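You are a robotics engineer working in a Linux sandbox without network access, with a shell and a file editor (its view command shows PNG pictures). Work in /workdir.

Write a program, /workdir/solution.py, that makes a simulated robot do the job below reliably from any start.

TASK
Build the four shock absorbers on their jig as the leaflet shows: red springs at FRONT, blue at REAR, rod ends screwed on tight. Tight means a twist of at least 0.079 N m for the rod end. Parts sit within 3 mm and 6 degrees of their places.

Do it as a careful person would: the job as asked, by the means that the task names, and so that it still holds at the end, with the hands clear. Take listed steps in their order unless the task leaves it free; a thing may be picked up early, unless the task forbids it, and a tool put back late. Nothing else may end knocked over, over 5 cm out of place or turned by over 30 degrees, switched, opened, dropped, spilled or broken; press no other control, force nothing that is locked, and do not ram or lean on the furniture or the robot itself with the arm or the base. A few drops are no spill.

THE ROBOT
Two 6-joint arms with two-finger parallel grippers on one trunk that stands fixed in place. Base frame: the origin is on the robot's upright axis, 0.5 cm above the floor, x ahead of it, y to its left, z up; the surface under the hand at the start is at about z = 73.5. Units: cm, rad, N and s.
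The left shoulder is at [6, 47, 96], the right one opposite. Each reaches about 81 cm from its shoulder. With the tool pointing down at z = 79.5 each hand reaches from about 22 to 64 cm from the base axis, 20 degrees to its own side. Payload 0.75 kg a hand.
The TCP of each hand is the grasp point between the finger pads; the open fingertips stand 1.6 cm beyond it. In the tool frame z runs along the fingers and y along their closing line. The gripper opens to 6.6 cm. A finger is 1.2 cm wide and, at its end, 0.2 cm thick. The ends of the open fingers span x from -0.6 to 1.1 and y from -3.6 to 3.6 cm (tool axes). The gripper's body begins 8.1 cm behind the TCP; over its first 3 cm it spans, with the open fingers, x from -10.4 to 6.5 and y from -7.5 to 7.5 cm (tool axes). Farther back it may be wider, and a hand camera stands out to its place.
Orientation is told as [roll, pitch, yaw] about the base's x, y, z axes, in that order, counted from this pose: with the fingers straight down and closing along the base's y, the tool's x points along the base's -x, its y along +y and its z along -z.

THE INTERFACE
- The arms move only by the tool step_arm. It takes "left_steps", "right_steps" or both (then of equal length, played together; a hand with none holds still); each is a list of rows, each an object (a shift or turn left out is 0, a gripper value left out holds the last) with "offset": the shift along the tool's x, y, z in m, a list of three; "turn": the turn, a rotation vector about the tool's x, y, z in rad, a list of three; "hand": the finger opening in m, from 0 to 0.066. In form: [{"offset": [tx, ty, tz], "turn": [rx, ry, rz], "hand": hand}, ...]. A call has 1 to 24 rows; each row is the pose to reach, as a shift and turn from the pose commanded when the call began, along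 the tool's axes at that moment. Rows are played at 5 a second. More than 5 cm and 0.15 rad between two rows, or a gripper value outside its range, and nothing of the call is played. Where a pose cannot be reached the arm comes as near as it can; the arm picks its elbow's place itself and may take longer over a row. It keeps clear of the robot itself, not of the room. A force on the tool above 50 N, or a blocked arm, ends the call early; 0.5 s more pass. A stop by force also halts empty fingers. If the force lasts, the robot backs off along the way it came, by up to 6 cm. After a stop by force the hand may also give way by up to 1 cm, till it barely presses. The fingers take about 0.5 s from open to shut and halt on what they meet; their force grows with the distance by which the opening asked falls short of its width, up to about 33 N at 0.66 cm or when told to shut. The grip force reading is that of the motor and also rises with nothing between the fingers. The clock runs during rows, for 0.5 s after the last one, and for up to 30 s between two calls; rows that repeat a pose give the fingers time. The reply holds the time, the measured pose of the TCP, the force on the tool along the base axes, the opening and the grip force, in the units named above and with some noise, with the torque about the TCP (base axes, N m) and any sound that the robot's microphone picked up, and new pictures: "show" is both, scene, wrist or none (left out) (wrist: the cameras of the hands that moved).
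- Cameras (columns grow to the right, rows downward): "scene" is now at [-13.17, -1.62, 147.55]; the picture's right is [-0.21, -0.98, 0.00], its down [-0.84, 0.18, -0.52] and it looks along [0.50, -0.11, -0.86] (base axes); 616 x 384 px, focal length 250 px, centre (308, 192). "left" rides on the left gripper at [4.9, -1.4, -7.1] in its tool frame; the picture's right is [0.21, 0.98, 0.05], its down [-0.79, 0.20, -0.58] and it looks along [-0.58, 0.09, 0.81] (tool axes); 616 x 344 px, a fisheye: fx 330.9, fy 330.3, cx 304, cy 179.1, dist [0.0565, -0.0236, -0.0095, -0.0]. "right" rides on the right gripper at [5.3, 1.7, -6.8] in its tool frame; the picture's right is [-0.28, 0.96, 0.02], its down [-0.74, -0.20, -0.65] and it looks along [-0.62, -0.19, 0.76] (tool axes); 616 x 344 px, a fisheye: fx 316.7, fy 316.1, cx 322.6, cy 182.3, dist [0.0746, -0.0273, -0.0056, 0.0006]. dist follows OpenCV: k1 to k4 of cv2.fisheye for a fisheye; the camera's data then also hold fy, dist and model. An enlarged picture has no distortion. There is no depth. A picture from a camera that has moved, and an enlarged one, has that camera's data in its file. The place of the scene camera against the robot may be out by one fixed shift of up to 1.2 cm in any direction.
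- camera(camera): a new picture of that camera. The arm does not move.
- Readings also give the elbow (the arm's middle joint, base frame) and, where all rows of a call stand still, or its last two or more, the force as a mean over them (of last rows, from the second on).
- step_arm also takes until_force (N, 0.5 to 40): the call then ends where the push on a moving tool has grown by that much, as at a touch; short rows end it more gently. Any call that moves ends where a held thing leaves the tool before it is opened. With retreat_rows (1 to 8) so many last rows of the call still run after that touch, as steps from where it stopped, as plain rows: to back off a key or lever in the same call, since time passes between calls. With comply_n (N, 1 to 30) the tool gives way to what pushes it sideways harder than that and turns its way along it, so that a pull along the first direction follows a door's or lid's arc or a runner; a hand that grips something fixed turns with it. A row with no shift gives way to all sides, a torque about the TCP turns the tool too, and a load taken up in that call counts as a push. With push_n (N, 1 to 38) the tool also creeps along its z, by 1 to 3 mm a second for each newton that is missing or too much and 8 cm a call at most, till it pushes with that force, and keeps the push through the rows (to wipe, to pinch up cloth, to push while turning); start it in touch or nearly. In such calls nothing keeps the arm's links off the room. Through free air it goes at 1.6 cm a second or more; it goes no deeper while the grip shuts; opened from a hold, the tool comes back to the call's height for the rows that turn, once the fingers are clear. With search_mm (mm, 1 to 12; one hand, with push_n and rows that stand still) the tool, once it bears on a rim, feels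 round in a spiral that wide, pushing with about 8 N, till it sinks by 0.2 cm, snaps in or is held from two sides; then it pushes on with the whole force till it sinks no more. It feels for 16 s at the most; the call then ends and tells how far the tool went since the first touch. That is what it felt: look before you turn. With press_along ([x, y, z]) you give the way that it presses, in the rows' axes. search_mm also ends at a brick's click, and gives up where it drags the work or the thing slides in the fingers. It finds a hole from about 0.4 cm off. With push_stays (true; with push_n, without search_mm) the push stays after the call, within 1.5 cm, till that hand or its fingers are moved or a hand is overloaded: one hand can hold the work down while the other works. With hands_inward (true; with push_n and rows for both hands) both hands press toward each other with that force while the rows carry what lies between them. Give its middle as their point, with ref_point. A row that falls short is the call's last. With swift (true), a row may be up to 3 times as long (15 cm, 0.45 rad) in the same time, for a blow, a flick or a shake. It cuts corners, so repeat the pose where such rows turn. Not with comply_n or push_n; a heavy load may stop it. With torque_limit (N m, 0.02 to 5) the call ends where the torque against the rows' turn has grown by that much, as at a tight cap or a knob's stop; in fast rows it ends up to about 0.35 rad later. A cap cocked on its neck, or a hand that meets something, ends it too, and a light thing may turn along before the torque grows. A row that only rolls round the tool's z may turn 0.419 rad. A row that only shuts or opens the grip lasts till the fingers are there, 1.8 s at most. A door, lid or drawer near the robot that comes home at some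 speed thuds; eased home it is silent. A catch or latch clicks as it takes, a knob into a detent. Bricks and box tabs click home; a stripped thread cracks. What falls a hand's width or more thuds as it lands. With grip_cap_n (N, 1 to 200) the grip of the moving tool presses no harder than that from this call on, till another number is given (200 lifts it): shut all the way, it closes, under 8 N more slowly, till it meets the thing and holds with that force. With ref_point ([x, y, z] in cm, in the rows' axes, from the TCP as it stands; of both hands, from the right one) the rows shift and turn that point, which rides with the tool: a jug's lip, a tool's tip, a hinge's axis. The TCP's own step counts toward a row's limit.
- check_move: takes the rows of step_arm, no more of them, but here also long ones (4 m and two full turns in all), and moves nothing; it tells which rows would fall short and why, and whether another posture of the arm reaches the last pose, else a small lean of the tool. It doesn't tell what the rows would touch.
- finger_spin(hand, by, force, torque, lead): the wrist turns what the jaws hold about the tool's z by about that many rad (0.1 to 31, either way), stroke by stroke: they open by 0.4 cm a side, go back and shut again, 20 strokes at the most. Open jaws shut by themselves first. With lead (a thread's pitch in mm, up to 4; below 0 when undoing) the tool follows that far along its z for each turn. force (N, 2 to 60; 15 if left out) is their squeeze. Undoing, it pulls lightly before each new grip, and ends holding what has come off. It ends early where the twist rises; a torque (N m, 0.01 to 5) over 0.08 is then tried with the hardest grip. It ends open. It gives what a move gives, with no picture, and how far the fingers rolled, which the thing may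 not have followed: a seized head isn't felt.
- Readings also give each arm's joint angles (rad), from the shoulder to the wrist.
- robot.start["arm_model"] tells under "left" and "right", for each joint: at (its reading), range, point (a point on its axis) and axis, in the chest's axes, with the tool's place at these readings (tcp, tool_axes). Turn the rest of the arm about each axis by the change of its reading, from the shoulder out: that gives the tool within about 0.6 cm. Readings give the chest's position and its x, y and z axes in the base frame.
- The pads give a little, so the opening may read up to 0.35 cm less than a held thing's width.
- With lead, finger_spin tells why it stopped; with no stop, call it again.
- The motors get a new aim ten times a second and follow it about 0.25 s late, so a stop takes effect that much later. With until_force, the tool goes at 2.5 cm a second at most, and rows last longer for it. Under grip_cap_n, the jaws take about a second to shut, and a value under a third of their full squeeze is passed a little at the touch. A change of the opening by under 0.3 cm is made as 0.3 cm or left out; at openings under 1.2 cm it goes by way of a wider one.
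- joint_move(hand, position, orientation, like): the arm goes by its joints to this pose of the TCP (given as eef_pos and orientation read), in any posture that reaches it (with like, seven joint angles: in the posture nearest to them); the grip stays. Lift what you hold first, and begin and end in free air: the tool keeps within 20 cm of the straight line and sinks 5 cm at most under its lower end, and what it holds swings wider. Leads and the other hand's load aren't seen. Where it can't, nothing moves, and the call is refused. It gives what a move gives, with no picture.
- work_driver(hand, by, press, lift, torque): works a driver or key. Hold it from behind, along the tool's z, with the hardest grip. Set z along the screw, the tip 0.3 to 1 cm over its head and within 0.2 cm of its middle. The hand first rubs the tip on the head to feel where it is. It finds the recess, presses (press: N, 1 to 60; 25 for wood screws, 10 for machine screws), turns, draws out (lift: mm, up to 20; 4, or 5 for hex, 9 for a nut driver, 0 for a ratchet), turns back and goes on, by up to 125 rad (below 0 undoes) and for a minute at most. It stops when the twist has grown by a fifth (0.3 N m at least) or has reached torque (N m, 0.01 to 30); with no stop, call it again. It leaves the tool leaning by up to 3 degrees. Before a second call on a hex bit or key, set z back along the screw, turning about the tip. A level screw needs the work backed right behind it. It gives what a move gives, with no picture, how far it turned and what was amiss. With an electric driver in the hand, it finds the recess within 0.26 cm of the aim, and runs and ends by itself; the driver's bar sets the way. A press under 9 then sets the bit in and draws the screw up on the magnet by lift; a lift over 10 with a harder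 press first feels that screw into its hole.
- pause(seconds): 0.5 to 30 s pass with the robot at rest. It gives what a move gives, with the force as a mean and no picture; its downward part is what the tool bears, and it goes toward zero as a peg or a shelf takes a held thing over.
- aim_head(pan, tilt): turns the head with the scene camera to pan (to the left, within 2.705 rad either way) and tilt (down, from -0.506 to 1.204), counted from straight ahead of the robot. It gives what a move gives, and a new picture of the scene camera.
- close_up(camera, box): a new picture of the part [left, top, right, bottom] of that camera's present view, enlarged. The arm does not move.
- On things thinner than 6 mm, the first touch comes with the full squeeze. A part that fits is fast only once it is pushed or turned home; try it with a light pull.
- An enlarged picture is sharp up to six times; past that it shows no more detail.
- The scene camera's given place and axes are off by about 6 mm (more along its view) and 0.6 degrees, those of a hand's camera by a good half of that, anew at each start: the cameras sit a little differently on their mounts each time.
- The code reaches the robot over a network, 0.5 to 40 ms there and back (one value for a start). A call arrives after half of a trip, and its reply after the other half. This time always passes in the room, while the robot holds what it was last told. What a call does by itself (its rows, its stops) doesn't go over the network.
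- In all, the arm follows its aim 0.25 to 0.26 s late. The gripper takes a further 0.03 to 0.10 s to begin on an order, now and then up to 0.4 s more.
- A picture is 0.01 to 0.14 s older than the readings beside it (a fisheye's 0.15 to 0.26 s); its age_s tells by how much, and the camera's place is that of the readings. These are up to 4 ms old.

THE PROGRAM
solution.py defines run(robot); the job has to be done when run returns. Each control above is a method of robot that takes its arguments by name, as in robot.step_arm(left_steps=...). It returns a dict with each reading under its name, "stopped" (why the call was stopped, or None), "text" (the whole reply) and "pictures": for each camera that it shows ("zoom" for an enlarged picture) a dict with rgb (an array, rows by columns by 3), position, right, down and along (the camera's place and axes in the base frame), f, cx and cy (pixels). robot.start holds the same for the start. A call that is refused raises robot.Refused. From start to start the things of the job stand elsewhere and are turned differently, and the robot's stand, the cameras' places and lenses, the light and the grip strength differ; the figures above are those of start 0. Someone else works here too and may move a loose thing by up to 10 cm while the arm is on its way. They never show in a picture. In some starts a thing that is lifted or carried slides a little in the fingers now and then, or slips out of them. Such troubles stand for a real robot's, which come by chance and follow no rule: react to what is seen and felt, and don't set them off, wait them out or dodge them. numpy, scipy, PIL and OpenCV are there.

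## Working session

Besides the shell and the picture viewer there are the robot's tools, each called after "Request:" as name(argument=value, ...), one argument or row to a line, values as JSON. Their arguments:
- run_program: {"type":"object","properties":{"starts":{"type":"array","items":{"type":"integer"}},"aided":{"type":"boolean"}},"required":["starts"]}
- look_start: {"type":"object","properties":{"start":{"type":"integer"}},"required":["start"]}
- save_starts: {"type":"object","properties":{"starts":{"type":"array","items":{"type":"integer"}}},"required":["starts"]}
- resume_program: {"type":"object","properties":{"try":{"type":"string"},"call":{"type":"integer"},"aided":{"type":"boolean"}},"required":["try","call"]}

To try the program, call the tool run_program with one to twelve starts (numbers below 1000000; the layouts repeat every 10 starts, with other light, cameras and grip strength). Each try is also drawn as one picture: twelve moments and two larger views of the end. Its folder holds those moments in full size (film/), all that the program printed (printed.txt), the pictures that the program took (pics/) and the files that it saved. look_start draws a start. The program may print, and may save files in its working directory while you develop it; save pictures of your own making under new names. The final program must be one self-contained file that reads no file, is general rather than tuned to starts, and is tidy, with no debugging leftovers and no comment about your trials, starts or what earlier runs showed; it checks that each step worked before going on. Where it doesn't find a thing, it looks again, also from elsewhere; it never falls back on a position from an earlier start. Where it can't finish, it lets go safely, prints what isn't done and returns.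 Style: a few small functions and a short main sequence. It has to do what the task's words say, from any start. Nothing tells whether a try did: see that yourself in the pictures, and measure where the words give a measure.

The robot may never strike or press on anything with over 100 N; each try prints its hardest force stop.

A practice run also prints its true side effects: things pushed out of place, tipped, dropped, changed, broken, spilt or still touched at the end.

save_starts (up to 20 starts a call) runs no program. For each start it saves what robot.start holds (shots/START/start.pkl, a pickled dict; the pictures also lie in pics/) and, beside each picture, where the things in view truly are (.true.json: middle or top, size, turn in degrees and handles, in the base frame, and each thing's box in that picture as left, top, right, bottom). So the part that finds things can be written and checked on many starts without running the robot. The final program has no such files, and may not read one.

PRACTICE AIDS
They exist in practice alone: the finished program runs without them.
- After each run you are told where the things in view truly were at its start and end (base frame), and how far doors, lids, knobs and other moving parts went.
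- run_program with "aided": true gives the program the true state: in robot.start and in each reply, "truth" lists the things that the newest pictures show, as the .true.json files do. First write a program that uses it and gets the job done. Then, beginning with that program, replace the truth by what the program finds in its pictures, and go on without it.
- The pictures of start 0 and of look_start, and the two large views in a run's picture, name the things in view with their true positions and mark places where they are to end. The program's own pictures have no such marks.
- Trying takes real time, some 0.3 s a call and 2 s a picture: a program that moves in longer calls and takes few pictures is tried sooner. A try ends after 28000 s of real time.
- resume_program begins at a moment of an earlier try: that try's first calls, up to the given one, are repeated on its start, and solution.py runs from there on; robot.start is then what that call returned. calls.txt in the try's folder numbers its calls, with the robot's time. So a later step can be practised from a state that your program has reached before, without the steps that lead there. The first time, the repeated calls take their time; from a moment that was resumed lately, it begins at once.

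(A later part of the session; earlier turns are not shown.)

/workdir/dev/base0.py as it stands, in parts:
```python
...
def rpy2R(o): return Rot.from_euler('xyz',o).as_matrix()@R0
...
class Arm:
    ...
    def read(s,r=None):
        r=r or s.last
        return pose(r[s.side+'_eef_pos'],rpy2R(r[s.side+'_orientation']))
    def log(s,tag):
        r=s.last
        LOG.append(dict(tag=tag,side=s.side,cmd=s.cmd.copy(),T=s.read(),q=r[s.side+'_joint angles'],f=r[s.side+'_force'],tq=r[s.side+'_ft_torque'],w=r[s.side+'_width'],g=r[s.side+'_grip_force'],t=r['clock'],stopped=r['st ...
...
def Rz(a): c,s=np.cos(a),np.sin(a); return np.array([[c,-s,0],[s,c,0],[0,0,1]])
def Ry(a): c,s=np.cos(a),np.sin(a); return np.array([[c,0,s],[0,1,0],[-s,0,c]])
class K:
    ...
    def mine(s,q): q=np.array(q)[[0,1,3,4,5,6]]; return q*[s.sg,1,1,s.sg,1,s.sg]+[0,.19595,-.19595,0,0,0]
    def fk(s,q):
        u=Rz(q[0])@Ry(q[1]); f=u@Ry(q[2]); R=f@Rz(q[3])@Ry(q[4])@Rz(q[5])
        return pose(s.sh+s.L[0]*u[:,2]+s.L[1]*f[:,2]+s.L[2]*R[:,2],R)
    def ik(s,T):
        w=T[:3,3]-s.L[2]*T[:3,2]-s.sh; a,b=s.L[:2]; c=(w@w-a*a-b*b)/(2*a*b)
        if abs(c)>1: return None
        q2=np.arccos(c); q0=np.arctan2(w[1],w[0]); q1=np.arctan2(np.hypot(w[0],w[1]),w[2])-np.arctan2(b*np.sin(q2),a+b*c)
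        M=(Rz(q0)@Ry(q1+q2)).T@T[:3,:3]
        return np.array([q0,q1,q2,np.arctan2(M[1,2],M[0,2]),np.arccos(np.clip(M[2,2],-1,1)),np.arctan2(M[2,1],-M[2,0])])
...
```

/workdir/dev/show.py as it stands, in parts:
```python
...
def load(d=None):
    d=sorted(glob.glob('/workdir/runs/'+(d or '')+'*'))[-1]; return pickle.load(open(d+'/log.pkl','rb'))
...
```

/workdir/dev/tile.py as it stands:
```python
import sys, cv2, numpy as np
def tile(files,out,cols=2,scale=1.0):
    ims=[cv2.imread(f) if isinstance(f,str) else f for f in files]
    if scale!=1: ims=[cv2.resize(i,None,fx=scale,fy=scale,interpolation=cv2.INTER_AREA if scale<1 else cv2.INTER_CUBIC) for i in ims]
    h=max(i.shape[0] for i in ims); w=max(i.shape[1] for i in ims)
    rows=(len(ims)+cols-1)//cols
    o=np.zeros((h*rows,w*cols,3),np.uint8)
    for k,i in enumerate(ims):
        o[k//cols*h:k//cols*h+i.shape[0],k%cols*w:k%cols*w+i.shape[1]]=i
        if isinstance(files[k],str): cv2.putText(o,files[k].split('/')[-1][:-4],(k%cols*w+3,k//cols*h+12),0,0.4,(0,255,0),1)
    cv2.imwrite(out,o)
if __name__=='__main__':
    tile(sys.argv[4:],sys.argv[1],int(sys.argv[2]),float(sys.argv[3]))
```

```bash
mkdir -p /workdir/src; cd /workdir/src; cat > 10_geometry.py <<'E'
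"""Builds four shock absorbers on their jig with two soft arms, guided by the cameras.

Lengths are in cm, angles in rad, poses are 4 x 4 matrices in the base frame.
"""
import itertools

import cv2
import numpy as np
from numpy.linalg import inv, norm
from scipy.optimize import least_squares
from scipy.spatial.transform import Rotation

# ---------------------------------------------------------------- geometry

UP = np.array([0.0, 0.0, 1.0])
FINGERS_DOWN = np.diag([-1.0, 1.0, -1.0])


def pose(position=(0, 0, 0), rotation=None):
    result = np.eye(4)
    result[:3, 3] = position
    if rotation is not None:
        result[:3, :3] = rotation
    return result


def rot(vector):
    return cv2.Rodrigues(np.asarray(vector, float))[0]


def rotvec(matrix):
    return Rotation.from_matrix(matrix[:3, :3]).as_rotvec()


def rot_y(angle):
    return rot([0, angle, 0])


def rot_z(angle):
    return rot([0, 0, angle])


def unit(vectors):
    return vectors / (norm(vectors, axis=-1, keepdims=True) + 1e-12)


def wrap(angle, period=2 * np.pi):
    return (angle + period / 2) % period - period / 2


def heading(vector):
    return np.arctan2(vector[1], vector[0])


def tilt(frame):
    return np.arccos(np.clip(frame[2, 2], -1, 1))


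def apply(frame, points):
    return np.asarray(points, float) @ frame[:3, :3].T + frame[:3, 3]


def moved(frame, shift=(0, 0, 0), turn=(0, 0, 0), about=None):
    """The frame turned about a point (its origin by default) and shifted, along the base axes."""
    about = frame[:3, 3] if about is None else about
    rotation = rot(turn)
    return pose(about - rotation @ about + shift, rotation) @ frame


def grid(*axes):
    return np.stack(np.meshgrid(*axes, indexing="ij"), -1).reshape(-1, len(axes))


def span(half, step):
    count = int(np.ceil(half / step))
    return np.arange(-count, count + 1) * step
E
cat > 20_shapes.py <<'E'


# ---------------------------------------------------------------- shapes
# An edge sample is a point, a tangent and the signed radius by which the edge is rounded.

def line(start, end, count, radius=0.0):
    start, end = np.array(start, float), np.array(end, float)
    points = np.linspace(start, end, count + 2)[1:-1]
    return np.vstack([np.c_[points, np.tile([*unit(end - start), side], (count, 1))]
                      for side in {radius, -radius}])


def circle(radius, height, count):
    angles = np.arange(count) * 2 * np.pi / count
    cos, sin, zero = np.cos(angles), np.sin(angles), np.zeros(count)
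    return np.c_[radius * cos, radius * sin, zero + height, -sin, cos, zero, zero]


def rectangle(xs, ys, height, density):
    corners = np.array([(xs[i], ys[j], height) for i, j in ((0, 0), (1, 0), (1, 1), (0, 1), (0, 0))])
    return np.vstack([line(a, b, int(density * norm(b - a)) + 2) for a, b in zip(corners, corners[1:])])


def block_edges(half, height, radius, count):
    """Edges of a rounded block on the z axis."""
    corners = grid(*[[radius - h, h - radius] for h in half]) + height * UP
    return np.vstack([line(a, b, count, radius) for a, b in itertools.combinations(corners, 2)
                      if np.count_nonzero(a != b) == 1])


def block(half, centre, radius=0.0):
    """Inside test of a rounded block."""
    core = np.array(half) - radius
    return lambda p: norm(np.maximum(np.abs(p - centre) - core, 0), axis=-1) <= radius


def turned(profile, bore=0.0):
    """Inside test of a turned part; the profile lists (height, radius) from the bottom up."""
    heights, radii = np.array(profile).T

    def inside(p):
        radius = np.hypot(p[..., 0], p[..., 1])
        return (radius >= bore) & (radius < np.interp(p[..., 2], heights, radii, 0, 0))
    return inside


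class Thing:
    """A shape at a pose and scale."""

    def __init__(self, shape, frame, scale):
        self.shape, self.pose, self.scale = shape, frame, scale

    def at(self, frame):
        return Thing(self.shape, frame, self.scale)

    def point(self, height):
        return apply(self.pose, height * self.scale * UP)

    def contains(self, points):
        local = apply(inv(self.pose), points) / self.scale
        return np.any([inside(local) for inside in self.shape.solids], axis=0)


class Shape:
    def __init__(self, name, edges, solids):
        self.name, self.edges, self.solids = name, np.vstack(edges), solids
E
cat > 30_vision.py <<'E'


# ---------------------------------------------------------------- pictures

RAY_STEPS = np.r_[np.geomspace(0.06, 1.5, 14), np.arange(1.8, 12, 0.4)]


class View:
    """An enlarged picture and the pose of its camera."""

    def __init__(self, picture, camera):
        self.camera = camera
        self.focal, self.centre = picture["f"], np.array([picture["cx"], picture["cy"]])
        self.rgb = picture["rgb"]
        self.size = np.array(self.rgb.shape[1::-1])
        self.image = cv2.GaussianBlur(20 * np.sqrt(self.rgb.astype(np.float32) + 10), (0, 0), 0.9)
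        self.noise = max(np.median(norm(self.image[::3, 2:] - self.image[::3, :-2], axis=2)), 0.8)
        self.maps = {}

    def project(self, points):
        local = (points - self.camera[:3, 3]) @ self.camera[:3, :3]
        return local[..., :2] / np.maximum(local[..., 2:], 0.01) * self.focal + self.centre

    def shows(self, pixels):
        return np.all((pixels > 3) & (pixels < self.size - 4), axis=-1)

    def on_level(self, pixels, height):
        """The points at that height which these pixels show."""
        rays = np.c_[(np.atleast_2d(pixels) - self.centre) / self.focal, np.ones(np.size(pixels) // 2)]
        rays = rays @ self.camera[:3, :3].T
        return self.camera[:3, 3] + rays * (height - self.camera[2, 3]) / rays[:, 2:]

    def hidden(self, points, things):
        rays = points[:, None] + RAY_STEPS[:, None] * unit(self.camera[:3, 3] - points)[:, None]
        return np.any([thing.contains(rays).any(1) for thing in things], axis=0)

    def outline(self, thing, others=()):
        """Points and tangents of the thing's edges that no solid hides."""
        edges = thing.shape.edges
        points = apply(thing.pose, edges[:, :3] * thing.scale)
        tangents, radius = edges[:, 3:6] @ thing.pose[:3, :3].T, edges[:, 6:] * thing.scale
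        toward = self.camera[:3, 3] - points
        toward -= tangents * np.sum(toward * tangents, 1, keepdims=True)
        ratio = np.clip(radius / norm(toward, axis=1, keepdims=True), -1, 1)
        points += radius * (np.cross(tangents, unit(toward)) * np.sqrt(1 - ratio ** 2) + unit(toward) * ratio)
        keep = (np.abs(ratio[:, 0]) < 1) & ~self.hidden(points, [thing, *others])
        return points[keep], tangents[keep]

    def normals(self, points, tangents):
        along = unit(self.project(points + 0.01 * tangents) - self.project(points))
        return along[:, ::-1] * [-1, 1]

    def edge_maps(self, slack):
        """For eight directions, how surely an edge lies within some pixels."""
        if slack not in self.maps:
            dx, dy = (cv2.Sobel(self.image, -1, *order) / (4 * self.noise) for order in ((1, 0), (0, 1)))
            xx, yy, xy = (np.einsum("ijk,ijk->ij", a, b) for a, b in ((dx, dx), (dy, dy), (dx, dy)))
            strength, direction = (xx + yy) / (xx + yy + 16), np.arctan2(2 * xy, xx - yy)
            disc = cv2.getStructuringElement(cv2.MORPH_ELLIPSE, (2 * slack + 1,) * 2)
            maps = [strength * np.maximum(2 * np.cos(direction - k * np.pi / 4) - 1, 0) for k in range(8)]
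            maps = np.array([cv2.GaussianBlur(cv2.dilate(m, disc), (0, 0), 0.7 * slack) for m in maps])
            self.maps[slack] = np.pad(maps - 0.5 * maps.mean(0), ((0, 0), (1, 1), (1, 1)))
        return self.maps[slack]

    def scan(self, thing, shifts, slack, others=(), samples=120):
        """How well the thing's outline meets the picture's edges at each of the shifts."""
        points, tangents = self.outline(thing, others)
        if not len(points):
            return np.zeros(len(shifts))
        chosen = np.linspace(0, len(points) - 1, min(samples, len(points))).astype(int)
        bins = np.round(heading(self.normals(points[chosen], tangents[chosen]).T) * 8 / np.pi).astype(int) % 8
        maps, total = self.edge_maps(slack), 0
        for point, direction in zip(points[chosen], bins):
            u, v = np.clip(self.project(point + shifts) + 1.5, 0, self.size + 1).astype(int).T
            total = total + maps[direction, v, u]
        return total / len(chosen)

    def crossings(self, pixels, normals, reach):
        """Offsets and weights of the picture's edges along the normals."""
        steps = np.arange(-reach - 2, reach + 3)
        lines = (pixels[:, None] + steps[:, None] * normals[:, None]).astype(np.float32)
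        colours = cv2.remap(self.image, lines, None, cv2.INTER_LINEAR, borderMode=cv2.BORDER_REPLICATE)
        slope = norm(colours[:, 2:] - colours[:, :-2], axis=2) / self.noise
        before, peak, after = slope[:, :-2], slope[:, 1:-1], slope[:, 2:]
        offsets = steps[2:-2] + np.clip(0.5 * (before - after) / np.minimum(before - 2 * peak + after, -1e-6), -1, 1)
        return offsets, (peak > before) * (peak >= after) * peak ** 4 / (peak ** 4 + 3.5 ** 4)

    def fit(self, thing, others=(), reach=6.0, sigma=(1, 1, 1, 0.1, 0.1, 0.1), centre=None):
        """The thing moved so that its outline lies on the picture's edges, and the share that does.

        sigma tells how far it may be shifted and turned, reach how many pixels it may be off."""
        centre = thing.pose[:3, 3] if centre is None else centre
        prior, change, fitted = np.diag(1 / np.square(sigma)), np.zeros(6), thing
        for width in np.geomspace(reach, 0.8, 2 + int(np.log2(reach))):
            points, tangents = self.outline(fitted, others)
            inside = self.shows(self.project(points))
            if inside.sum() < 12:
                return thing, 0.0
            points, normals = points[inside], self.normals(points[inside], tangents[inside])
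            pixels = self.project(points)
            offsets, strength = self.crossings(pixels, normals, int(3 * width) + 1)
            slope = np.array([np.sum((self.project(points + 1e-3 * axis) - pixels) * normals, 1)
                              for axis in np.eye(3)]).T / 1e-3
            jacobian, step = np.c_[slope, np.cross(points - centre - change[:3], slope)], np.zeros(6)
            for _ in range(12):
                match = strength * np.exp(-0.5 * ((offsets - (jacobian @ step)[:, None]) / width) ** 2)
                weights = match / (match.sum(1, keepdims=True) + 0.3) / width ** 2
                step = np.linalg.solve(jacobian.T * weights.sum(1) @ jacobian + prior,
                                       jacobian.T @ np.sum(weights * offsets, 1) - prior @ change)
            change += step
            fitted = thing.at(moved(thing.pose, change[:3], change[3:], centre))
        return fitted, match.max(1).mean()
E
cd ../dev; cat > lib.py <<'E'
import glob,sys,pickle,time
for f in sorted(glob.glob('/workdir/src/[0-8]*.py')): exec(compile(open(f).read(),f,'exec'))
from tile import tile
np.set_printoptions(precision=3,suppress=True,linewidth=200)
def camT(p): return pose(p['position'],Rotation.from_matrix(np.c_[p['right'],p['down'],p['along']]).as_matrix())
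def draw(v,things,others=(),gain=1.4,crop=None,k=1,col=(0,255,0)):
    im=np.clip(v.rgb[:,:,::-1]*gain,0,255).astype(np.uint8).copy()
    U=np.vstack([v.project(v.outline(t,[o for o in others if o is not t])[0]) for t in things]) if things else np.zeros((0,2))
    if crop and len(U):
        c=np.clip((U.min(0)+U.max(0))/2,crop/2,v.size-crop/2); o=(c-crop/2).astype(int); im=im[o[1]:o[1]+crop,o[0]:o[0]+crop]; U=U-o
    if k!=1: im=cv2.resize(im,None,fx=k,fy=k,interpolation=cv2.INTER_CUBIC if k>1 else cv2.INTER_AREA); U=(U+.5)*k-.5
    im=im.copy()
    for u in U:
        if 0<=u[0]<im.shape[1]-1 and 0<=u[1]<im.shape[0]-1: im[int(u[1]+.5),int(u[0]+.5)]=col
    return im
E
cat > cal3.py <<'E'
from lib import *
import base0
k=1/1.05
JIG=Shape('jig',[rectangle((-4.636*k,3.655*k),(-14.813*k,14.813*k),0,2),rectangle((-4*k,-2.412*k),(1.789*k,12.1*k),0,3),rectangle((-4*k,-2.412*k),(-12.1*k,-1.789*k),0,3)],[block((1,1,1),(0,0,-2))])
def label_blobs(v):
    r,g,b=np.moveaxis(cv2.GaussianBlur(v.rgb,(0,0),1).astype(float)+3,2,0); out=[]
    for m in ((r>1.8*g)&(r>1.8*b)&(g<1.3*b),(b>1.5*r)):
        m=cv2.morphologyEx(m.astype(np.uint8),cv2.MORPH_CLOSE,np.ones((7,7)))
        cs=cv2.findContours(m,cv2.RETR_EXTERNAL,cv2.CHAIN_APPROX_NONE)[0]
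        c=max(cs,key=lambda c:cv2.boundingRect(c)[2]); out.append(v.on_level(cv2.minAreaRect(c)[0],74.5)[0])
    return out
if __name__=='__main__':
  res={}
  for s in (0,3,4):
    LOG,PICS=pickle.load(open(f'../runs/008_start{s}/log.pkl','rb'))
    v=View(PICS[0],camT(PICS[0])); a,b=label_blobs(v); sc=norm(a-b)/(13.889*k); Rj=rot_z(heading(a-b)-np.pi/2)
    J=Thing(JIG,pose((a+b)/2+Rj[:,0]*3.2*k*sc,Rj),sc); J,q=v.fit(J,sigma=(1,1,1,.001,.001,.1)); print(s,J.pose[:3,3],sc,q)
    out=[];t0=time.time()
    for p in PICS:
        if p['tag']!='cal': continue
        v=View(p,camT(p)); d=J.pose[:3,3]-v.camera[:3,3]; D=norm(d)
        ax=np.linalg.svd(d[None])[2]; sh=grid([0],span(.15*D,D*0.01),span(.15*D,D*0.01))@ax
        C=[]
        for r in (-.08,-.04,0,.04,.08):
            t=J.at(moved(J.pose,turn=unit(d)*r)); S=v.scan(t,sh,5); C.append(v.fit(t.at(moved(t.pose,sh[S.argmax()])),reach=12))
        t,q=max(C,key=lambda c:c[1]); out.append((p['cam'],p['nlog'],camT(p),inv(t.pose)@v.camera,q))
    print(np.round([o[-1] for o in out],2),time.time()-t0); res[s]=(J.pose,sc,out,LOG)
  pickle.dump(res,open('cal3.pkl','wb'))
E
python3 cal3.py
```

```text
0 [48.861 -6.242 74.8  ] 1.0486617316916254 0.669077380912538
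[0.58 0.94 0.58 0.5  0.62 0.52 0.57 0.81 0.98 0.85 0.38 0.39 0.91 0.82 0.72 0.69 0.48 0.27 0.95 0.95 0.33 0.94 0.84 0.86 0.85 0.88 0.61 0.87 0.55 0.74 0.63 0.63 0.79 0.42 0.36 0.9  0.61 0.72 0.85
 0.72 0.89 0.88 0.85 0.82 0.21 0.88 0.87 0.56 0.89 0.67 0.84 0.84 0.86 0.47] 7.96654748916626
3 [48.719 -2.018 74.494] 0.9962243364473814 0.9391725729617577
[0.96 0.64 0.85 0.91 0.9  0.79 0.97 0.94 0.65 0.34 0.87 0.91 0.32 0.81 0.81 0.94 0.92 0.79 0.94 0.59 0.76 0.56 0.29 0.47 0.39 0.61 0.62 0.87 0.23 0.8  0.88 0.87 0.7  0.88 0.58 0.74 0.75 0.87 0.7
 0.32 0.73 0.73 0.68 0.75 0.9  0.88 0.87 0.31 0.31 0.3  0.32 0.86 0.29 0.92] 7.898736953735352
4 [50.934 -6.391 74.591] 1.154736512021569 0.96089727536221
[0.87 0.62 0.81 0.8  0.54 0.94 0.36 0.92 0.92 0.91 0.94 0.66 0.85 0.45 0.84 0.95 0.96 0.36 0.95 0.95 0.37 0.46 0.75 0.87 0.89 0.93 0.82 0.25 0.89 0.74 0.52 0.43 0.83 0.42 0.77 0.82 0.81 0.88 0.39
 0.7  0.84 0.85 0.7  0.92 0.67 0.87 0.84 0.64 0.82 0.74 0.87 0.83 0.85 0.41] 7.278578281402588
```

```bash
cd /workdir/dev; cat > cal4.py <<'E'
from lib import *
import base0
res=pickle.load(open('cal3.pkl','rb'))
def tw(x): return pose(x[:3],rot(x[3:6]))
def grav(K,q):
    # horizontal lever arms
    T=K.fk(q); r=np.array([np.cos(q[0]),np.sin(q[0]),0]); e=np.sin(q[1]); f=np.sin(q[1]+q[2]); h=T[:3,2]@r
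    F=base0.Rz(q[0])@base0.Ry(q[1]+q[2]); tq=np.cross(T[:3,2],-UP)
    return np.array([0,1.3*e+f+0.2*h,f+0.2*h,tq@F[:,2],tq@(F@base0.Rz(q[3]))[:,1],0])
for s,(J,sc,out,LOG) in res.items():
    st=pickle.load(open(f'../shots/{s}/start.pkl','rb')); Ks={a:base0.K(st,a) for a in ('left','right')}
    D=[(a,Ks[a].ik(LOG[n-1]['T']),C,LOG[n-1]['tag']) for a,n,Cr,C,q in out if q>0.6]
    X={a:inv(pose(st[a+'_eef_pos'],base0.rpy2R(st[a+'_orientation'])))@camT(st['pictures'][a]) for a in Ks}
    for mode in (0,1,2):
        def f(x,raw=False):
            Jw=moved(J,x[:3],[0,0,x[3]]); r=[]
            for a,q,C,tag in D:
                y=x[5:29] if a=='left' else x[29:]
                M=Ks[a].fk(q+y[:6]+y[12:18]*grav(Ks[a],q)*(mode>0)+y[18:24]*(q-[0,.8,1,0,1.3,0])*(mode>1))@X[a]@tw(y[6:12]); Cw=Jw@pose(C[:3,3]*(1+x[4]),C[:3,:3])
                E=M@inv(Cw); c=(Cw@inv(X[a]))[:3,3]; r.append(np.r_[(apply(E,c)-c)*10,np.degrees(rotvec(E))*4])
            if raw: return np.array(r)
            return np.r_[np.ravel(r),x[5:]*np.tile(np.r_[[10]*6,[2]*3,[100]*3,[10]*12],2)]
        r=least_squares(f,np.zeros(53),loss='soft_l1',max_nfev=30); r=least_squares(f,r.x,loss='cauchy',max_nfev=30); x=r.x; e=f(x,True)
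        print('start',s,'mode',mode,'median err mm,deg/4',np.median(abs(e),0),'jig',J[:3,3]+x[:3],'scale',sc*(1+x[4]))
        if mode:
          for y in (x[5:29],x[29:]): print('   off',np.degrees(y[:6]).round(2),'cam',y[6:9].round(2),np.degrees(y[9:12]).round(2),'grav',np.degrees(y[13:17]).round(2),'gain',y[18:24] if mode>1 else '')
    for i,d in enumerate(D[:-1]):
        if d[3]=='fwd' and s==3: print('  backlash',(e[i]-e[i+1]).round(2))
E
python3 cal4.py
```

```text
start 0 mode 0 median err mm,deg/4 [0.396 0.446 0.674 0.356 0.746 0.379] jig [47.938 -4.145 74.362] scale 1.0468303614283703
start 0 mode 1 median err mm,deg/4 [0.33  0.471 0.63  0.352 0.573 0.445] jig [47.837 -3.968 74.394] scale 1.0477685258384901
   off [-0.61 -2.01  1.75  1.7  -0.69 -0.46] cam [-0.28  0.41 -0.35] [-0.22  0.06  0.08] grav [ 0.32  0.37  0.15 -0.17] gain 
   off [ 1.51 -0.31  0.85 -3.79  1.64  2.99] cam [ 0.41 -0.14  0.23] [-0.15 -0.09 -0.09] grav [ 0.02 -0.57  0.28 -0.33] gain 
start 0 mode 2 median err mm,deg/4 [0.357 0.299 0.251 0.378 0.294 0.371] jig [48.045 -4.101 73.706] scale 1.0704924659051909
   off [ 0.47 -0.23  1.62  1.68 -0.22 -0.56] cam [-0.02  0.03 -0.42] [-0.31  0.19  0.14] grav [-0.59  0.19 -0.37  0.95] gain [ 0.031  0.038  0.014 -0.008  0.012  0.004]
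   off [ 0.29 -0.16 -0.47 -3.78  2.02  2.78] cam [ 0.33 -0.44  0.29] [-0.21 -0.03 -0.03] grav [0.01 0.45 0.39 0.73] gain [ 0.022  0.029  0.026 -0.003  0.023  0.004]
start 3 mode 0 median err mm,deg/4 [0.339 0.808 1.524 0.48  0.734 0.638] jig [47.233 -2.304 75.158] scale 1.003674622831424
start 3 mode 1 median err mm,deg/4 [0.72  0.694 0.777 0.503 0.568 0.568] jig [46.933 -2.165 75.116] scale 1.0027976001687624
   off [-0.36 -2.57  1.27 -0.36  0.55 -2.78] cam [0.27 0.11 0.32] [-0.31  0.18  0.05] grav [ 0.47  0.9  -0.5  -1.08] gain 
   off [ 0.58 -0.56 -0.55 -0.11  1.02  0.33] cam [-0.12 -0.23 -0.36] [-0.37  0.14  0.13] grav [0.21 0.36 0.6  0.23] gain 
start 3 mode 2 median err mm,deg/4 [0.721 0.418 1.505 0.578 0.628 0.463] jig [46.704 -2.284 75.438] scale 1.004278533115668
   off [-0.96 -2.7   2.49 -0.36  0.49 -2.98] cam [0.3  0.03 0.13] [-0.04  0.14  0.03] grav [ 0.16  0.11 -1.2  -2.95] gain [-0.006 -0.012 -0.023 -0.008 -0.041 -0.007]
   off [ 0.24  1.65  0.18 -0.09  1.59  0.54] cam [-0.08 -0.28 -0.31] [-0.37  0.15  0.14] grav [-1.3  -0.17 -4.56  0.04] gain [ 0.009  0.035 -0.003 -0.077 -0.01   0.   ]
  backlash [-0.19  0.16 -0.22  0.6  -0.51 -0.11]
  backlash [-45.8   18.14 -48.66  -8.06 -56.86  -6.37]
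  backlash [-1.23  0.72  1.58 -0.67 -1.3   0.53]
  backlash [ 18.1  -11.16 -11.22  15.75   9.64   9.44]
  backlash [ 0.98 -0.55  0.21  0.18  0.86  0.37]
  backlash [ 0.18 -0.91 -3.97 -0.33 -0.34 -0.19]
  backlash [-1.32 -0.93  3.12 -0.58 -0.13 -0.08]
  backlash [ 0.87 -0.51 -0.42 -0.09 -0.29 -0.02]
start 4 mode 0 median err mm,deg/4 [0.411 0.25  0.774 0.419 0.61  0.313] jig [49.994 -6.224 75.798] scale 1.145993589979587
start 4 mode 1 median err mm,deg/4 [0.348 0.289 0.739 0.275 0.468 0.332] jig [49.938 -6.283 75.788] scale 1.1459398530566363
   off [ 0.15 -0.61 -0.44 -1.8  -1.05  2.31] cam [ 0.13 -0.38 -0.24] [0.07 0.1  0.1 ] grav [-0.08  0.93  0.25 -0.67] gain 
   off [-0.04 -0.56 -0.59 -0.7   1.09  0.81] cam [-0.18 -0.26 -0.5 ] [-0.13  0.1   0.11] grav [ 0.06  0.58  0.16 -0.61] gain 
start 4 mode 2 median err mm,deg/4 [0.262 0.23  0.678 0.271 0.452 0.244] jig [49.794 -6.183 75.891] scale 1.1459991954869533
   off [ 0.47 -0.09  0.25 -1.84 -0.93  2.22] cam [ 0.09 -0.43 -0.12] [0.07 0.12 0.12] grav [-0.63  0.7  -0.87 -0.35] gain [ 0.007  0.01  -0.006 -0.02  -0.003  0.   ]
   off [ 0.03 -0.65 -0.32 -0.7   1.09  0.88] cam [-0.14 -0.2  -0.52] [-0.1   0.09  0.1 ] grav [-0.    0.56  0.54 -1.06] gain [ 0.002 -0.001 -0.004  0.007 -0.007  0.001]
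```

```bash
cd /workdir/dev; cat > fr.py <<'E'
from lib import *
import base0
for s in (0,3,4):
    LOG,PICS=pickle.load(open(f'../runs/008_start{s}/log.pkl','rb'))
    st=pickle.load(open(f'../shots/{s}/start.pkl','rb'))
    for a in ('left','right'):
        K=base0.K(st,a); L=[l for l in LOG if l['side']==a]; rows=[]
        for p,l in zip(L,L[1:]):
            if l['tag'] not in('fwd','back'): continue
            qc=K.ik(l['cmd']); q=K.mine(l['q']); d=np.sign(qc-K.ik(p['cmd']))
            T=K.fk(q); r=np.array([np.cos(q[0]),np.sin(q[0]),0]); F=base0.Rz(q[0])@base0.Ry(q[1]+q[2]); tq=np.cross(T[:3,2],-UP)
            rows.append((1000*(q-qc),d,[np.sin(q[1]),np.sin(q[1]+q[2]),T[:3,2]@r,tq@F[:,2],tq@(F@base0.Rz(q[3]))[:,1]]))
        E,D,G=(np.array(x) for x in zip(*rows)); o=[]
        for j in range(6):
            g={1:G[:,0]+0.6*G[:,1]+0.15*G[:,2],2:G[:,1]+0.25*G[:,2],3:G[:,3],4:G[:,4]}.get(j)
            A=np.c_[np.ones(len(E)),D[:,j]] if g is None else np.c_[np.ones(len(E)),D[:,j],g,abs(g)*D[:,j]]
            c=np.linalg.lstsq(A,E[:,j],rcond=None)[0]; o.append('%s ±%.1f'%(' '.join('%.1f'%x for x in c),np.std(A@c-E[:,j])))
        print(s,a[0],' | '.join(o))
print(G.min(0),G.max(0))
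LOG,PICS=pickle.load(open(f'../runs/008_start3/log.pkl','rb'))
P=[p for p in PICS if p['tag']=='own']; print([p['w'] for p in P],[(l['w'],l['g']) for l in LOG if l['tag']=='w'])
tile([np.clip(255*(P[i]['rgb'][:,:,::-1]/255.)**.6,0,255).astype(np.uint8) for i in (0,2,4,5,7,9)],'a.png',3,0.6)
E
python3 fr.py
```

```text
0 l 0.3 -2.2 ±2.0 | 5.0 -10.6 15.7 -7.3 ±2.4 | 23.0 -8.4 -16.2 0.5 ±4.1 | -0.5 -0.2 16.1 -5.1 ±2.7 | -0.9 -3.0 7.9 -0.8 ±2.7 | 1.2 -1.6 ±3.6
0 r -0.1 -2.4 ±1.5 | 3.7 -8.4 18.1 -11.5 ±2.3 | -6.9 -25.0 13.0 19.9 ±3.2 | 0.9 -2.8 10.2 2.2 ±2.7 | 1.2 -4.3 2.0 6.0 ±2.9 | -1.3 -1.7 ±3.4
3 l -0.7 -2.2 ±2.3 | -0.1 -9.9 20.5 -7.2 ±2.4 | 10.2 -7.4 -3.6 1.1 ±4.3 | 0.3 -2.0 7.9 -2.3 ±2.4 | 0.5 -2.8 2.0 0.1 ±2.9 | 0.2 -2.4 ±3.7
3 r -0.1 -2.0 ±2.4 | 4.3 -9.1 16.0 -9.3 ±3.9 | 0.1 14.7 7.0 -23.5 ±6.4 | -0.6 -2.7 16.3 7.0 ±2.8 | 0.7 -3.4 3.7 5.2 ±4.4 | -0.9 -2.4 ±3.7
4 l 0.3 -3.0 ±1.6 | 5.3 -9.7 16.6 -7.8 ±2.2 | -2.6 1.5 7.5 -9.2 ±3.9 | 0.3 -3.0 8.9 1.9 ±2.5 | 1.4 -4.6 1.0 4.7 ±3.1 | 1.0 -2.4 ±2.6
4 r 0.3 -2.1 ±1.8 | 5.5 -11.0 16.4 -8.2 ±2.4 | 15.2 -11.8 -9.9 6.3 ±4.3 | -0.3 -4.0 9.8 -2.2 ±2.5 | 0.1 -1.5 2.9 -7.2 ±2.9 | -0.0 -2.7 ±3.3
[-0.143  0.861 -0.339 -0.387 -0.321] [0.856 1.    0.386 0.394 0.382]
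[6.6, 4.5, 2.5, 1.3, 0.0, 6.6, 4.5, 2.5, 1.3, 0.0] [(6.6, 0.1), (4.5, 0.1), (2.5, 0.1), (1.3, 0.0), (0.0, 26.0), (6.6, 0.2), (4.5, 0.1), (2.5, 0.1), (1.3, 0.1), (0.0, 26.1)]
```

View /workdir/dev/a.png

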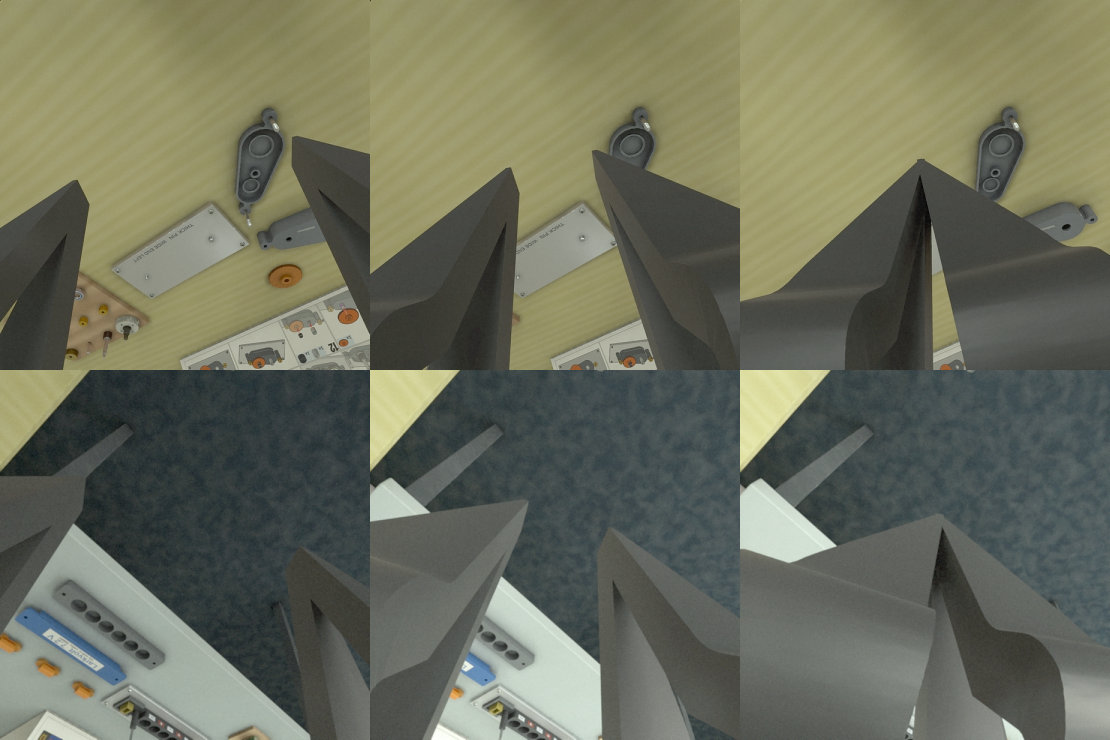

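```bash
cd /workdir/dev; cat >> lib.py <<'E'
def outline_all(v,thing):
    edges = thing.shape.edges
    points = apply(thing.pose, edges[:, :3] * thing.scale)
    tangents, radius = edges[:, 3:6] @ thing.pose[:3, :3].T, edges[:, 6:] * thing.scale
    toward = v.camera[:3, 3] - points
    toward -= tangents * np.sum(toward * tangents, 1, keepdims=True)
    ratio = np.clip(radius / norm(toward, axis=1, keepdims=True), -1, 1)
    points += radius * (np.cross(tangents, unit(toward)) * np.sqrt(1 - ratio ** 2) + unit(toward) * ratio)
    return points,tangents
def shapefit(build,g,free,obs,widths=(6,4,2.5,1.5,1,1),extra=None,sig=None,gsig=0.3):
    """obs: list of dict(v,T,s,arg,others)"""
    g=np.array(g,float); free=list(free); nf=len(free); g0=g.copy()
    for w in widths:
        A=[];b=[]
        for i,o in enumerate(obs):
            v=o['v']; t=Thing(build(g,o.get('arg')),o['T'],o['s']); P,Tn=outline_all(v,t)
            keep=v.shows(v.project(P))&~v.hidden(P,[t,*o.get('others',())]); P=P[keep]; N=v.normals(P,Tn[keep]); U=v.project(P)
            off,st=v.crossings(U,N,int(3*w)+1); m=st*np.exp(-.5*(off/w)**2); j=m.argmax(1); k=np.arange(len(j)); d=off[k,j]; wt=np.sqrt(m[k,j]/(1+(d/(0.4*w))**2))/(0.4*w)
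            sl=np.array([np.sum((v.project(P+1e-3*a)-U)*N,1) for a in np.eye(3)]).T/1e-3
            J=np.zeros((len(P),nf+6*len(obs))); J[:,nf+6*i:nf+6*i+6]=np.c_[sl,np.cross(P-o['T'][:3,3],sl)]
            for c,f in enumerate(free):
                g2=g.copy(); g2[f]+=1e-4; P2=outline_all(v,Thing(build(g2,o.get('arg')),o['T'],o['s']))[0][keep]; J[:,c]=np.sum((P2-P)*sl,1)/1e-4
            A.append(J*wt[:,None]); b.append(d*wt); o['q']=m[k,j].mean(); o['res']=np.median(abs(d[m[k,j]>.3]))
            Z=np.zeros((6,J.shape[1])); Z[:,nf+6*i:nf+6*i+6]=np.diag(1/np.array(sig or [1,1,1,.1,.1,.1])); A.append(Z); b.append(np.zeros(6))
        Z=np.zeros((nf,J.shape[1])); Z[:,:nf]=np.eye(nf)/gsig; A.append(Z); b.append((g0-g)[free]/gsig)
        x=np.linalg.lstsq(np.vstack(A),np.concatenate(b),rcond=None)[0]; g[free]+=x[:nf]
        for i,o in enumerate(obs): o['T']=moved(o['T'],x[nf+6*i:nf+6*i+3],x[nf+6*i+3:nf+6*i+6])
    return g
E
cat > fing.py <<'E'
from lib import *
def build(g,w):
    xa,xb,yi,yo,zt, xai,xao,xbi,xbo,yi2,yoa,yob, wx,wz,wa,wb=g; E=[]; zb=-1.4
    for s in (1,-1):
        c=lambda x,y,z:[x,s*(w/2+y),z]
        tip=[c(xa,yi,zt),c(xb,yi,zt),c(xb,yo,zt),c(xa,yo,zt)]; back=[c(xai,yi2,zb),c(xbi,yi2,zb),c(xbo,yob,zb),c(xao,yoa,zb)]
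        E+=[line(a,b,20) for a,b in zip(tip,back)]+[line(tip[0],tip[1],14),line(tip[1],tip[2],3)]
        ap=c(wx,yi+(yi2-yi)*(zt-wz)/(zt-zb),wz); E+=[line(ap,c(wa,yi2,zb),10),line(ap,c(wb,yi2,zb),10)]
    def inside(p):
        t=(zt-p[...,2])/(zt-zb); y=abs(p[...,1])-w/2; x=p[...,0]; m=0.004
        a=yi+t*(yi2-yi); b=yo+t*(min(yoa,yob)-yo); u=(y-a)/(b-a+1e-9)
        return (t>0)&(t<2)&(y>a+m)&(y<b-m)&(x>xa+t*(xai+u*(xao-xai)-xa)+m)&(x<xb+t*(xbi+u*(xbo-xbi)-xb)-m)
    return Shape('f',E,[inside])
g=[-0.2,0.85,-0.1,0.07,1.6, -1.3,-1.3,1.5,1.5,0.22,1.3,1.3, 0.2,-0.1,-0.3,0.5]
obs=[]
for s in (0,3,4):
    LOG,PICS=pickle.load(open(f'../runs/008_start{s}/log.pkl','rb'))
    for p in PICS:
        if p['tag']=='own' and p['w']>2:
            v=View(p,inv(p['T'])@camT(p)); t=Thing(build(g,p['w']),pose(),1)
            sh=grid(span(.8,.05),span(.8,.05),span(.8,.2))@v.camera[:3,:3].T; t=t.at(pose(sh[v.scan(t,sh,3).argmax()]))
            t,q=v.fit(t,sigma=(1,1,1,.003,.003,.003)); obs.append(dict(v=v,T=t.pose,s=1,arg=p['w'],id=(s,p['cam'])))
free=[0,2,3,5,6,7,8,9,11,12,13,14,15]
g=shapefit(build,g,free,obs,widths=(10,10,8,8,6,4,3,2),sig=[1,1,1,.0003,.0003,.0003]); g[10]=g[11]
g=shapefit(build,g,free,obs,widths=(4,2,1.5,1,1),sig=[1,1,1,.002,.002,.002]); print(g)
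for o in obs: print(o['id'],o['arg'],(inv(o['v'].camera)@inv(o['T'])@o['v'].camera)[:3,3],o['T'][:3,3],np.degrees(rotvec(o['T'])).round(2),round(o['q'],2),round(o['res'],2))
tile([draw(o['v'],[Thing(build(g,o['arg']),o['T'],1)],gain=2)[180:520] for o in obs[7:9]],'a.png',2)
E
python3 fing.py
```

```text
[-0.156  0.85  -0.012  0.159  1.6   -1.203 -1.3    1.433  1.459  0.281  1.448  1.434  0.24  -0.185 -0.188  0.473]
(0, 'right') 6.59 [ 0.337 -0.032  0.269] [ 0.24  -0.31  -0.238] [ 0.27  0.04 -0.  ] 0.87 0.12
(0, 'right') 4.5 [0.305 0.02  0.286] [ 0.259 -0.279 -0.236] [ 0.34 -0.16  0.07] 0.92 0.15
(0, 'right') 2.51 [0.275 0.044 0.268] [ 0.246 -0.28  -0.225] [ 0.46 -0.32  0.26] 0.89 0.15
(0, 'left') 6.59 [-0.017  0.36  -0.709] [-0.108  0.002  0.794] [-0.16  0.14  0.3 ] 0.69 0.19
(0, 'left') 4.5 [ 0.007  0.387 -0.718] [-0.118  0.002  0.799] [-0.31 -0.02  0.21] 0.77 0.25
(0, 'left') 2.51 [ 0.082  0.448 -0.791] [-0.149 -0.037  0.871] [-0.44 -0.2  -0.02] 0.83 0.28
(3, 'right') 6.6 [-0.124  0.026 -0.237] [-0.166  0.068  0.183] [ 0.4  -0.06 -0.2 ] 0.89 0.1
(3, 'right') 4.5 [-0.138 -0.001 -0.223] [-0.18   0.089  0.156] [ 0.32 -0.06 -0.19] 0.88 0.14
(3, 'right') 2.5 [-0.14  0.03 -0.2 ] [-0.165  0.072  0.137] [ 0.39 -0.26 -0.01] 0.93 0.19
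(3, 'left') 6.6 [0.018 0.221 0.189] [ 0.31  -0.106 -0.002] [-0.04  0.34 -0.01] 0.66 0.2
(3, 'left') 4.5 [0.045 0.2   0.156] [ 0.256 -0.099  0.002] [-0.17  0.24 -0.08] 0.72 0.22
(3, 'left') 2.5 [0.093 0.23  0.152] [ 0.26  -0.102  0.014] [-0.45  0.2  -0.26] 0.88 0.23
(4, 'right') 6.6 [-0.182 -0.164 -0.335] [-0.361  0.012  0.161] [0.41 0.05 0.11] 0.87 0.13
(4, 'right') 4.51 [-0.189 -0.133 -0.353] [-0.369  0.017  0.178] [ 0.46 -0.1   0.12] 0.93 0.11
(4, 'right') 2.51 [-0.211 -0.081 -0.356] [-0.357  0.028  0.19 ] [ 0.52 -0.29  0.27] 0.92 0.15
(4, 'left') 6.6 [ 0.059 -0.353 -0.169] [-0.383  0.033 -0.102] [ 0.08 -0.02  0.18] 0.78 0.15
(4, 'left') 4.51 [ 0.036 -0.327 -0.184] [-0.384  0.041 -0.084] [ 0.13 -0.16  0.24] 0.86 0.2
(4, 'left') 2.51 [ 0.058 -0.258 -0.213] [-0.398  0.044 -0.052] [-0.13 -0.5   0.17] 0.88 0.22
```

View /workdir/dev/a.png

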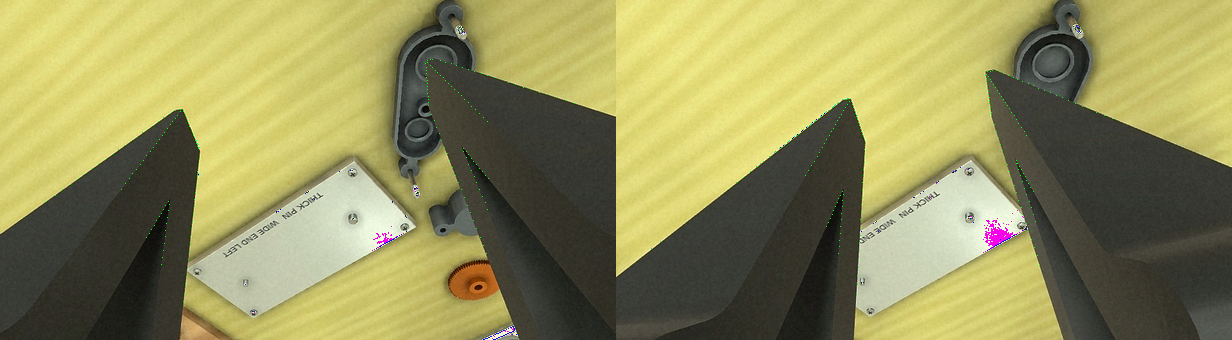

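```bash
cd /workdir/dev; python3 - <<'E'
s=open('fing.py').read()
s=s.replace("wa,wb=g;","wa,wb,dx,dz,gain,dx2,dy2=g;").replace("[x,s*(w/2+y),z]","[x+s*dx+s*dx2*(zt-z),s*(w*gain/2+y),z+s*dz]").replace("-0.3,0.5]","-0.3,0.5,0,0,1,0,0]; g[:16]=[-0.156,0.85,-0.012,0.159,1.6,-1.203,-1.3,1.433,1.459,0.281,1.448,1.434,0.24,-0.185,-0.188,0.473]").replace("m=0.004","m=0.03")
s=s[:s.index("free=")]+'''
free=[0,2,3,5,7,8,9,11,12,13,14,15,16,17,19]; g=np.array(g)
g=shapefit(build,g,free,obs,widths=(4,3,2,1.5),sig=[1,1,1,.002,.002,.002])
ids=sorted(set(o['id'] for o in obs)); M=[]
for o in obs:
    v=o['v']; t=Thing(build(g,o['arg']),o['T'],1); P,Tn=outline_all(v,t); keep=v.shows(v.project(P))&~v.hidden(P,[t]); N=v.normals(P,Tn); U=v.project(P)
    off,st=v.crossings(U,N,4); m=st*np.exp(-.5*(off/1.5)**2); j=m.argmax(1); k=np.arange(len(j)); keep&=m[k,j]>.3; M.append((keep,N[keep],(U+N*off[k,j][:,None])[keep]))
X0=np.array([[o['T'][:3,3] for o in obs if o['id']==i][0] for i in ids]); nf=len(free)
def f(x):
    gg=g.copy(); gg[free]+=x[:nf]; y=x[nf:].reshape(-1,6); r=[y[:,3:].ravel()/0.004]; S={}
    for o,(keep,N,U) in zip(obs,M):
        i=ids.index(o['id']); w=round(o['arg'],1); S[w]=S.get(w) or build(gg,w); r.append(np.sum((o['v'].project(outline_all(o['v'],Thing(S[w],pose(X0[i]+y[i,:3],rot(y[i,3:])),1))[0][keep])-U)*N,1))
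    return np.concatenate(r)
r=least_squares(f,np.zeros(nf+6*len(ids)),loss='soft_l1',f_scale=.3,max_nfev=12); g[free]+=r.x[:nf]; y=r.x[nf:].reshape(-1,6); print(list(g.round(3).tolist()),np.median(abs(r.fun)))
for i,n in enumerate(ids):
    T=pose(X0[i]+y[i,:3],rot(y[i,3:])); O=[o for o in obs if o['id']==n]; C=O[0]['v'].camera; E=inv(C)@inv(T)@C
    print(n,E[:3,3].round(2),np.degrees(rotvec(E)).round(2),'tool',(inv(T)@C-C)[:3,3].round(2),[(o['v'].fit(Thing(build(g,o['arg']),pose(T[:3,3]),1),sigma=(1,1,1,.002,.002,.002))[0].point(1.6)-apply(T,UP*1.6)).round(2) for o in O])
'''
open('fing2.py','w').write(s)
E
python3 fing2.py
```

```text
[-0.156, 0.85, -0.006, 0.164, 1.6, -1.195, -1.3, 1.438, 1.445, 0.281, 1.448, 1.469, 0.243, -0.193, -0.175, 0.472, -0.022, 0.035, 1.0, 0.002, 0.0] 0.41043797676753935
(0, 'left') [ 0.19  0.44 -0.77] [ 0.3  -1.09 -0.16] tool [ 0.14  0.2  -0.87] [array([ 0.03,  0.01, -0.04]), array([ 0.02,  0.01, -0.03]), array([-0.01, -0.04,  0.02])]
(0, 'right') [0.31 0.05 0.2 ] [0.36 0.25 0.07] tool [-0.24  0.25  0.13] [array([ 0.02, -0.01, -0.04]), array([ 0.03,  0.02, -0.02]), array([-0.02, -0.01,  0.05])]
(3, 'left') [0.1  0.23 0.18] [-0.01 -0.61  0.11] tool [-0.24  0.19  0.01] [array([ 0.04, -0.  ,  0.01]), array([-0.01,  0.  ,  0.02]), array([-0.01,  0.  ,  0.01])]
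(3, 'right') [-0.13  0.02 -0.26] [0.12 0.09 0.36] tool [ 0.18 -0.1  -0.2 ] [array([ 0.01, -0.  ,  0.02]), array([-0.01,  0.02,  0.  ]), array([-0.01, -0.01,  0.  ])]
(4, 'left') [ 0.06 -0.3  -0.18] [ 0.31  0.09 -0.02] tool [ 0.34 -0.05  0.06] [array([ 0.01, -0.  , -0.01]), array([-0.  ,  0.  ,  0.02]), array([-0.01,  0.01,  0.03])]
(4, 'right') [-0.22 -0.11 -0.39] [0.28 0.5  0.09] tool [ 0.38 -0.11 -0.24] [array([ 0.01,  0.  , -0.02]), array([-0.01, -0.  ,  0.01]), array([-0.01,  0.  ,  0.05])]
```

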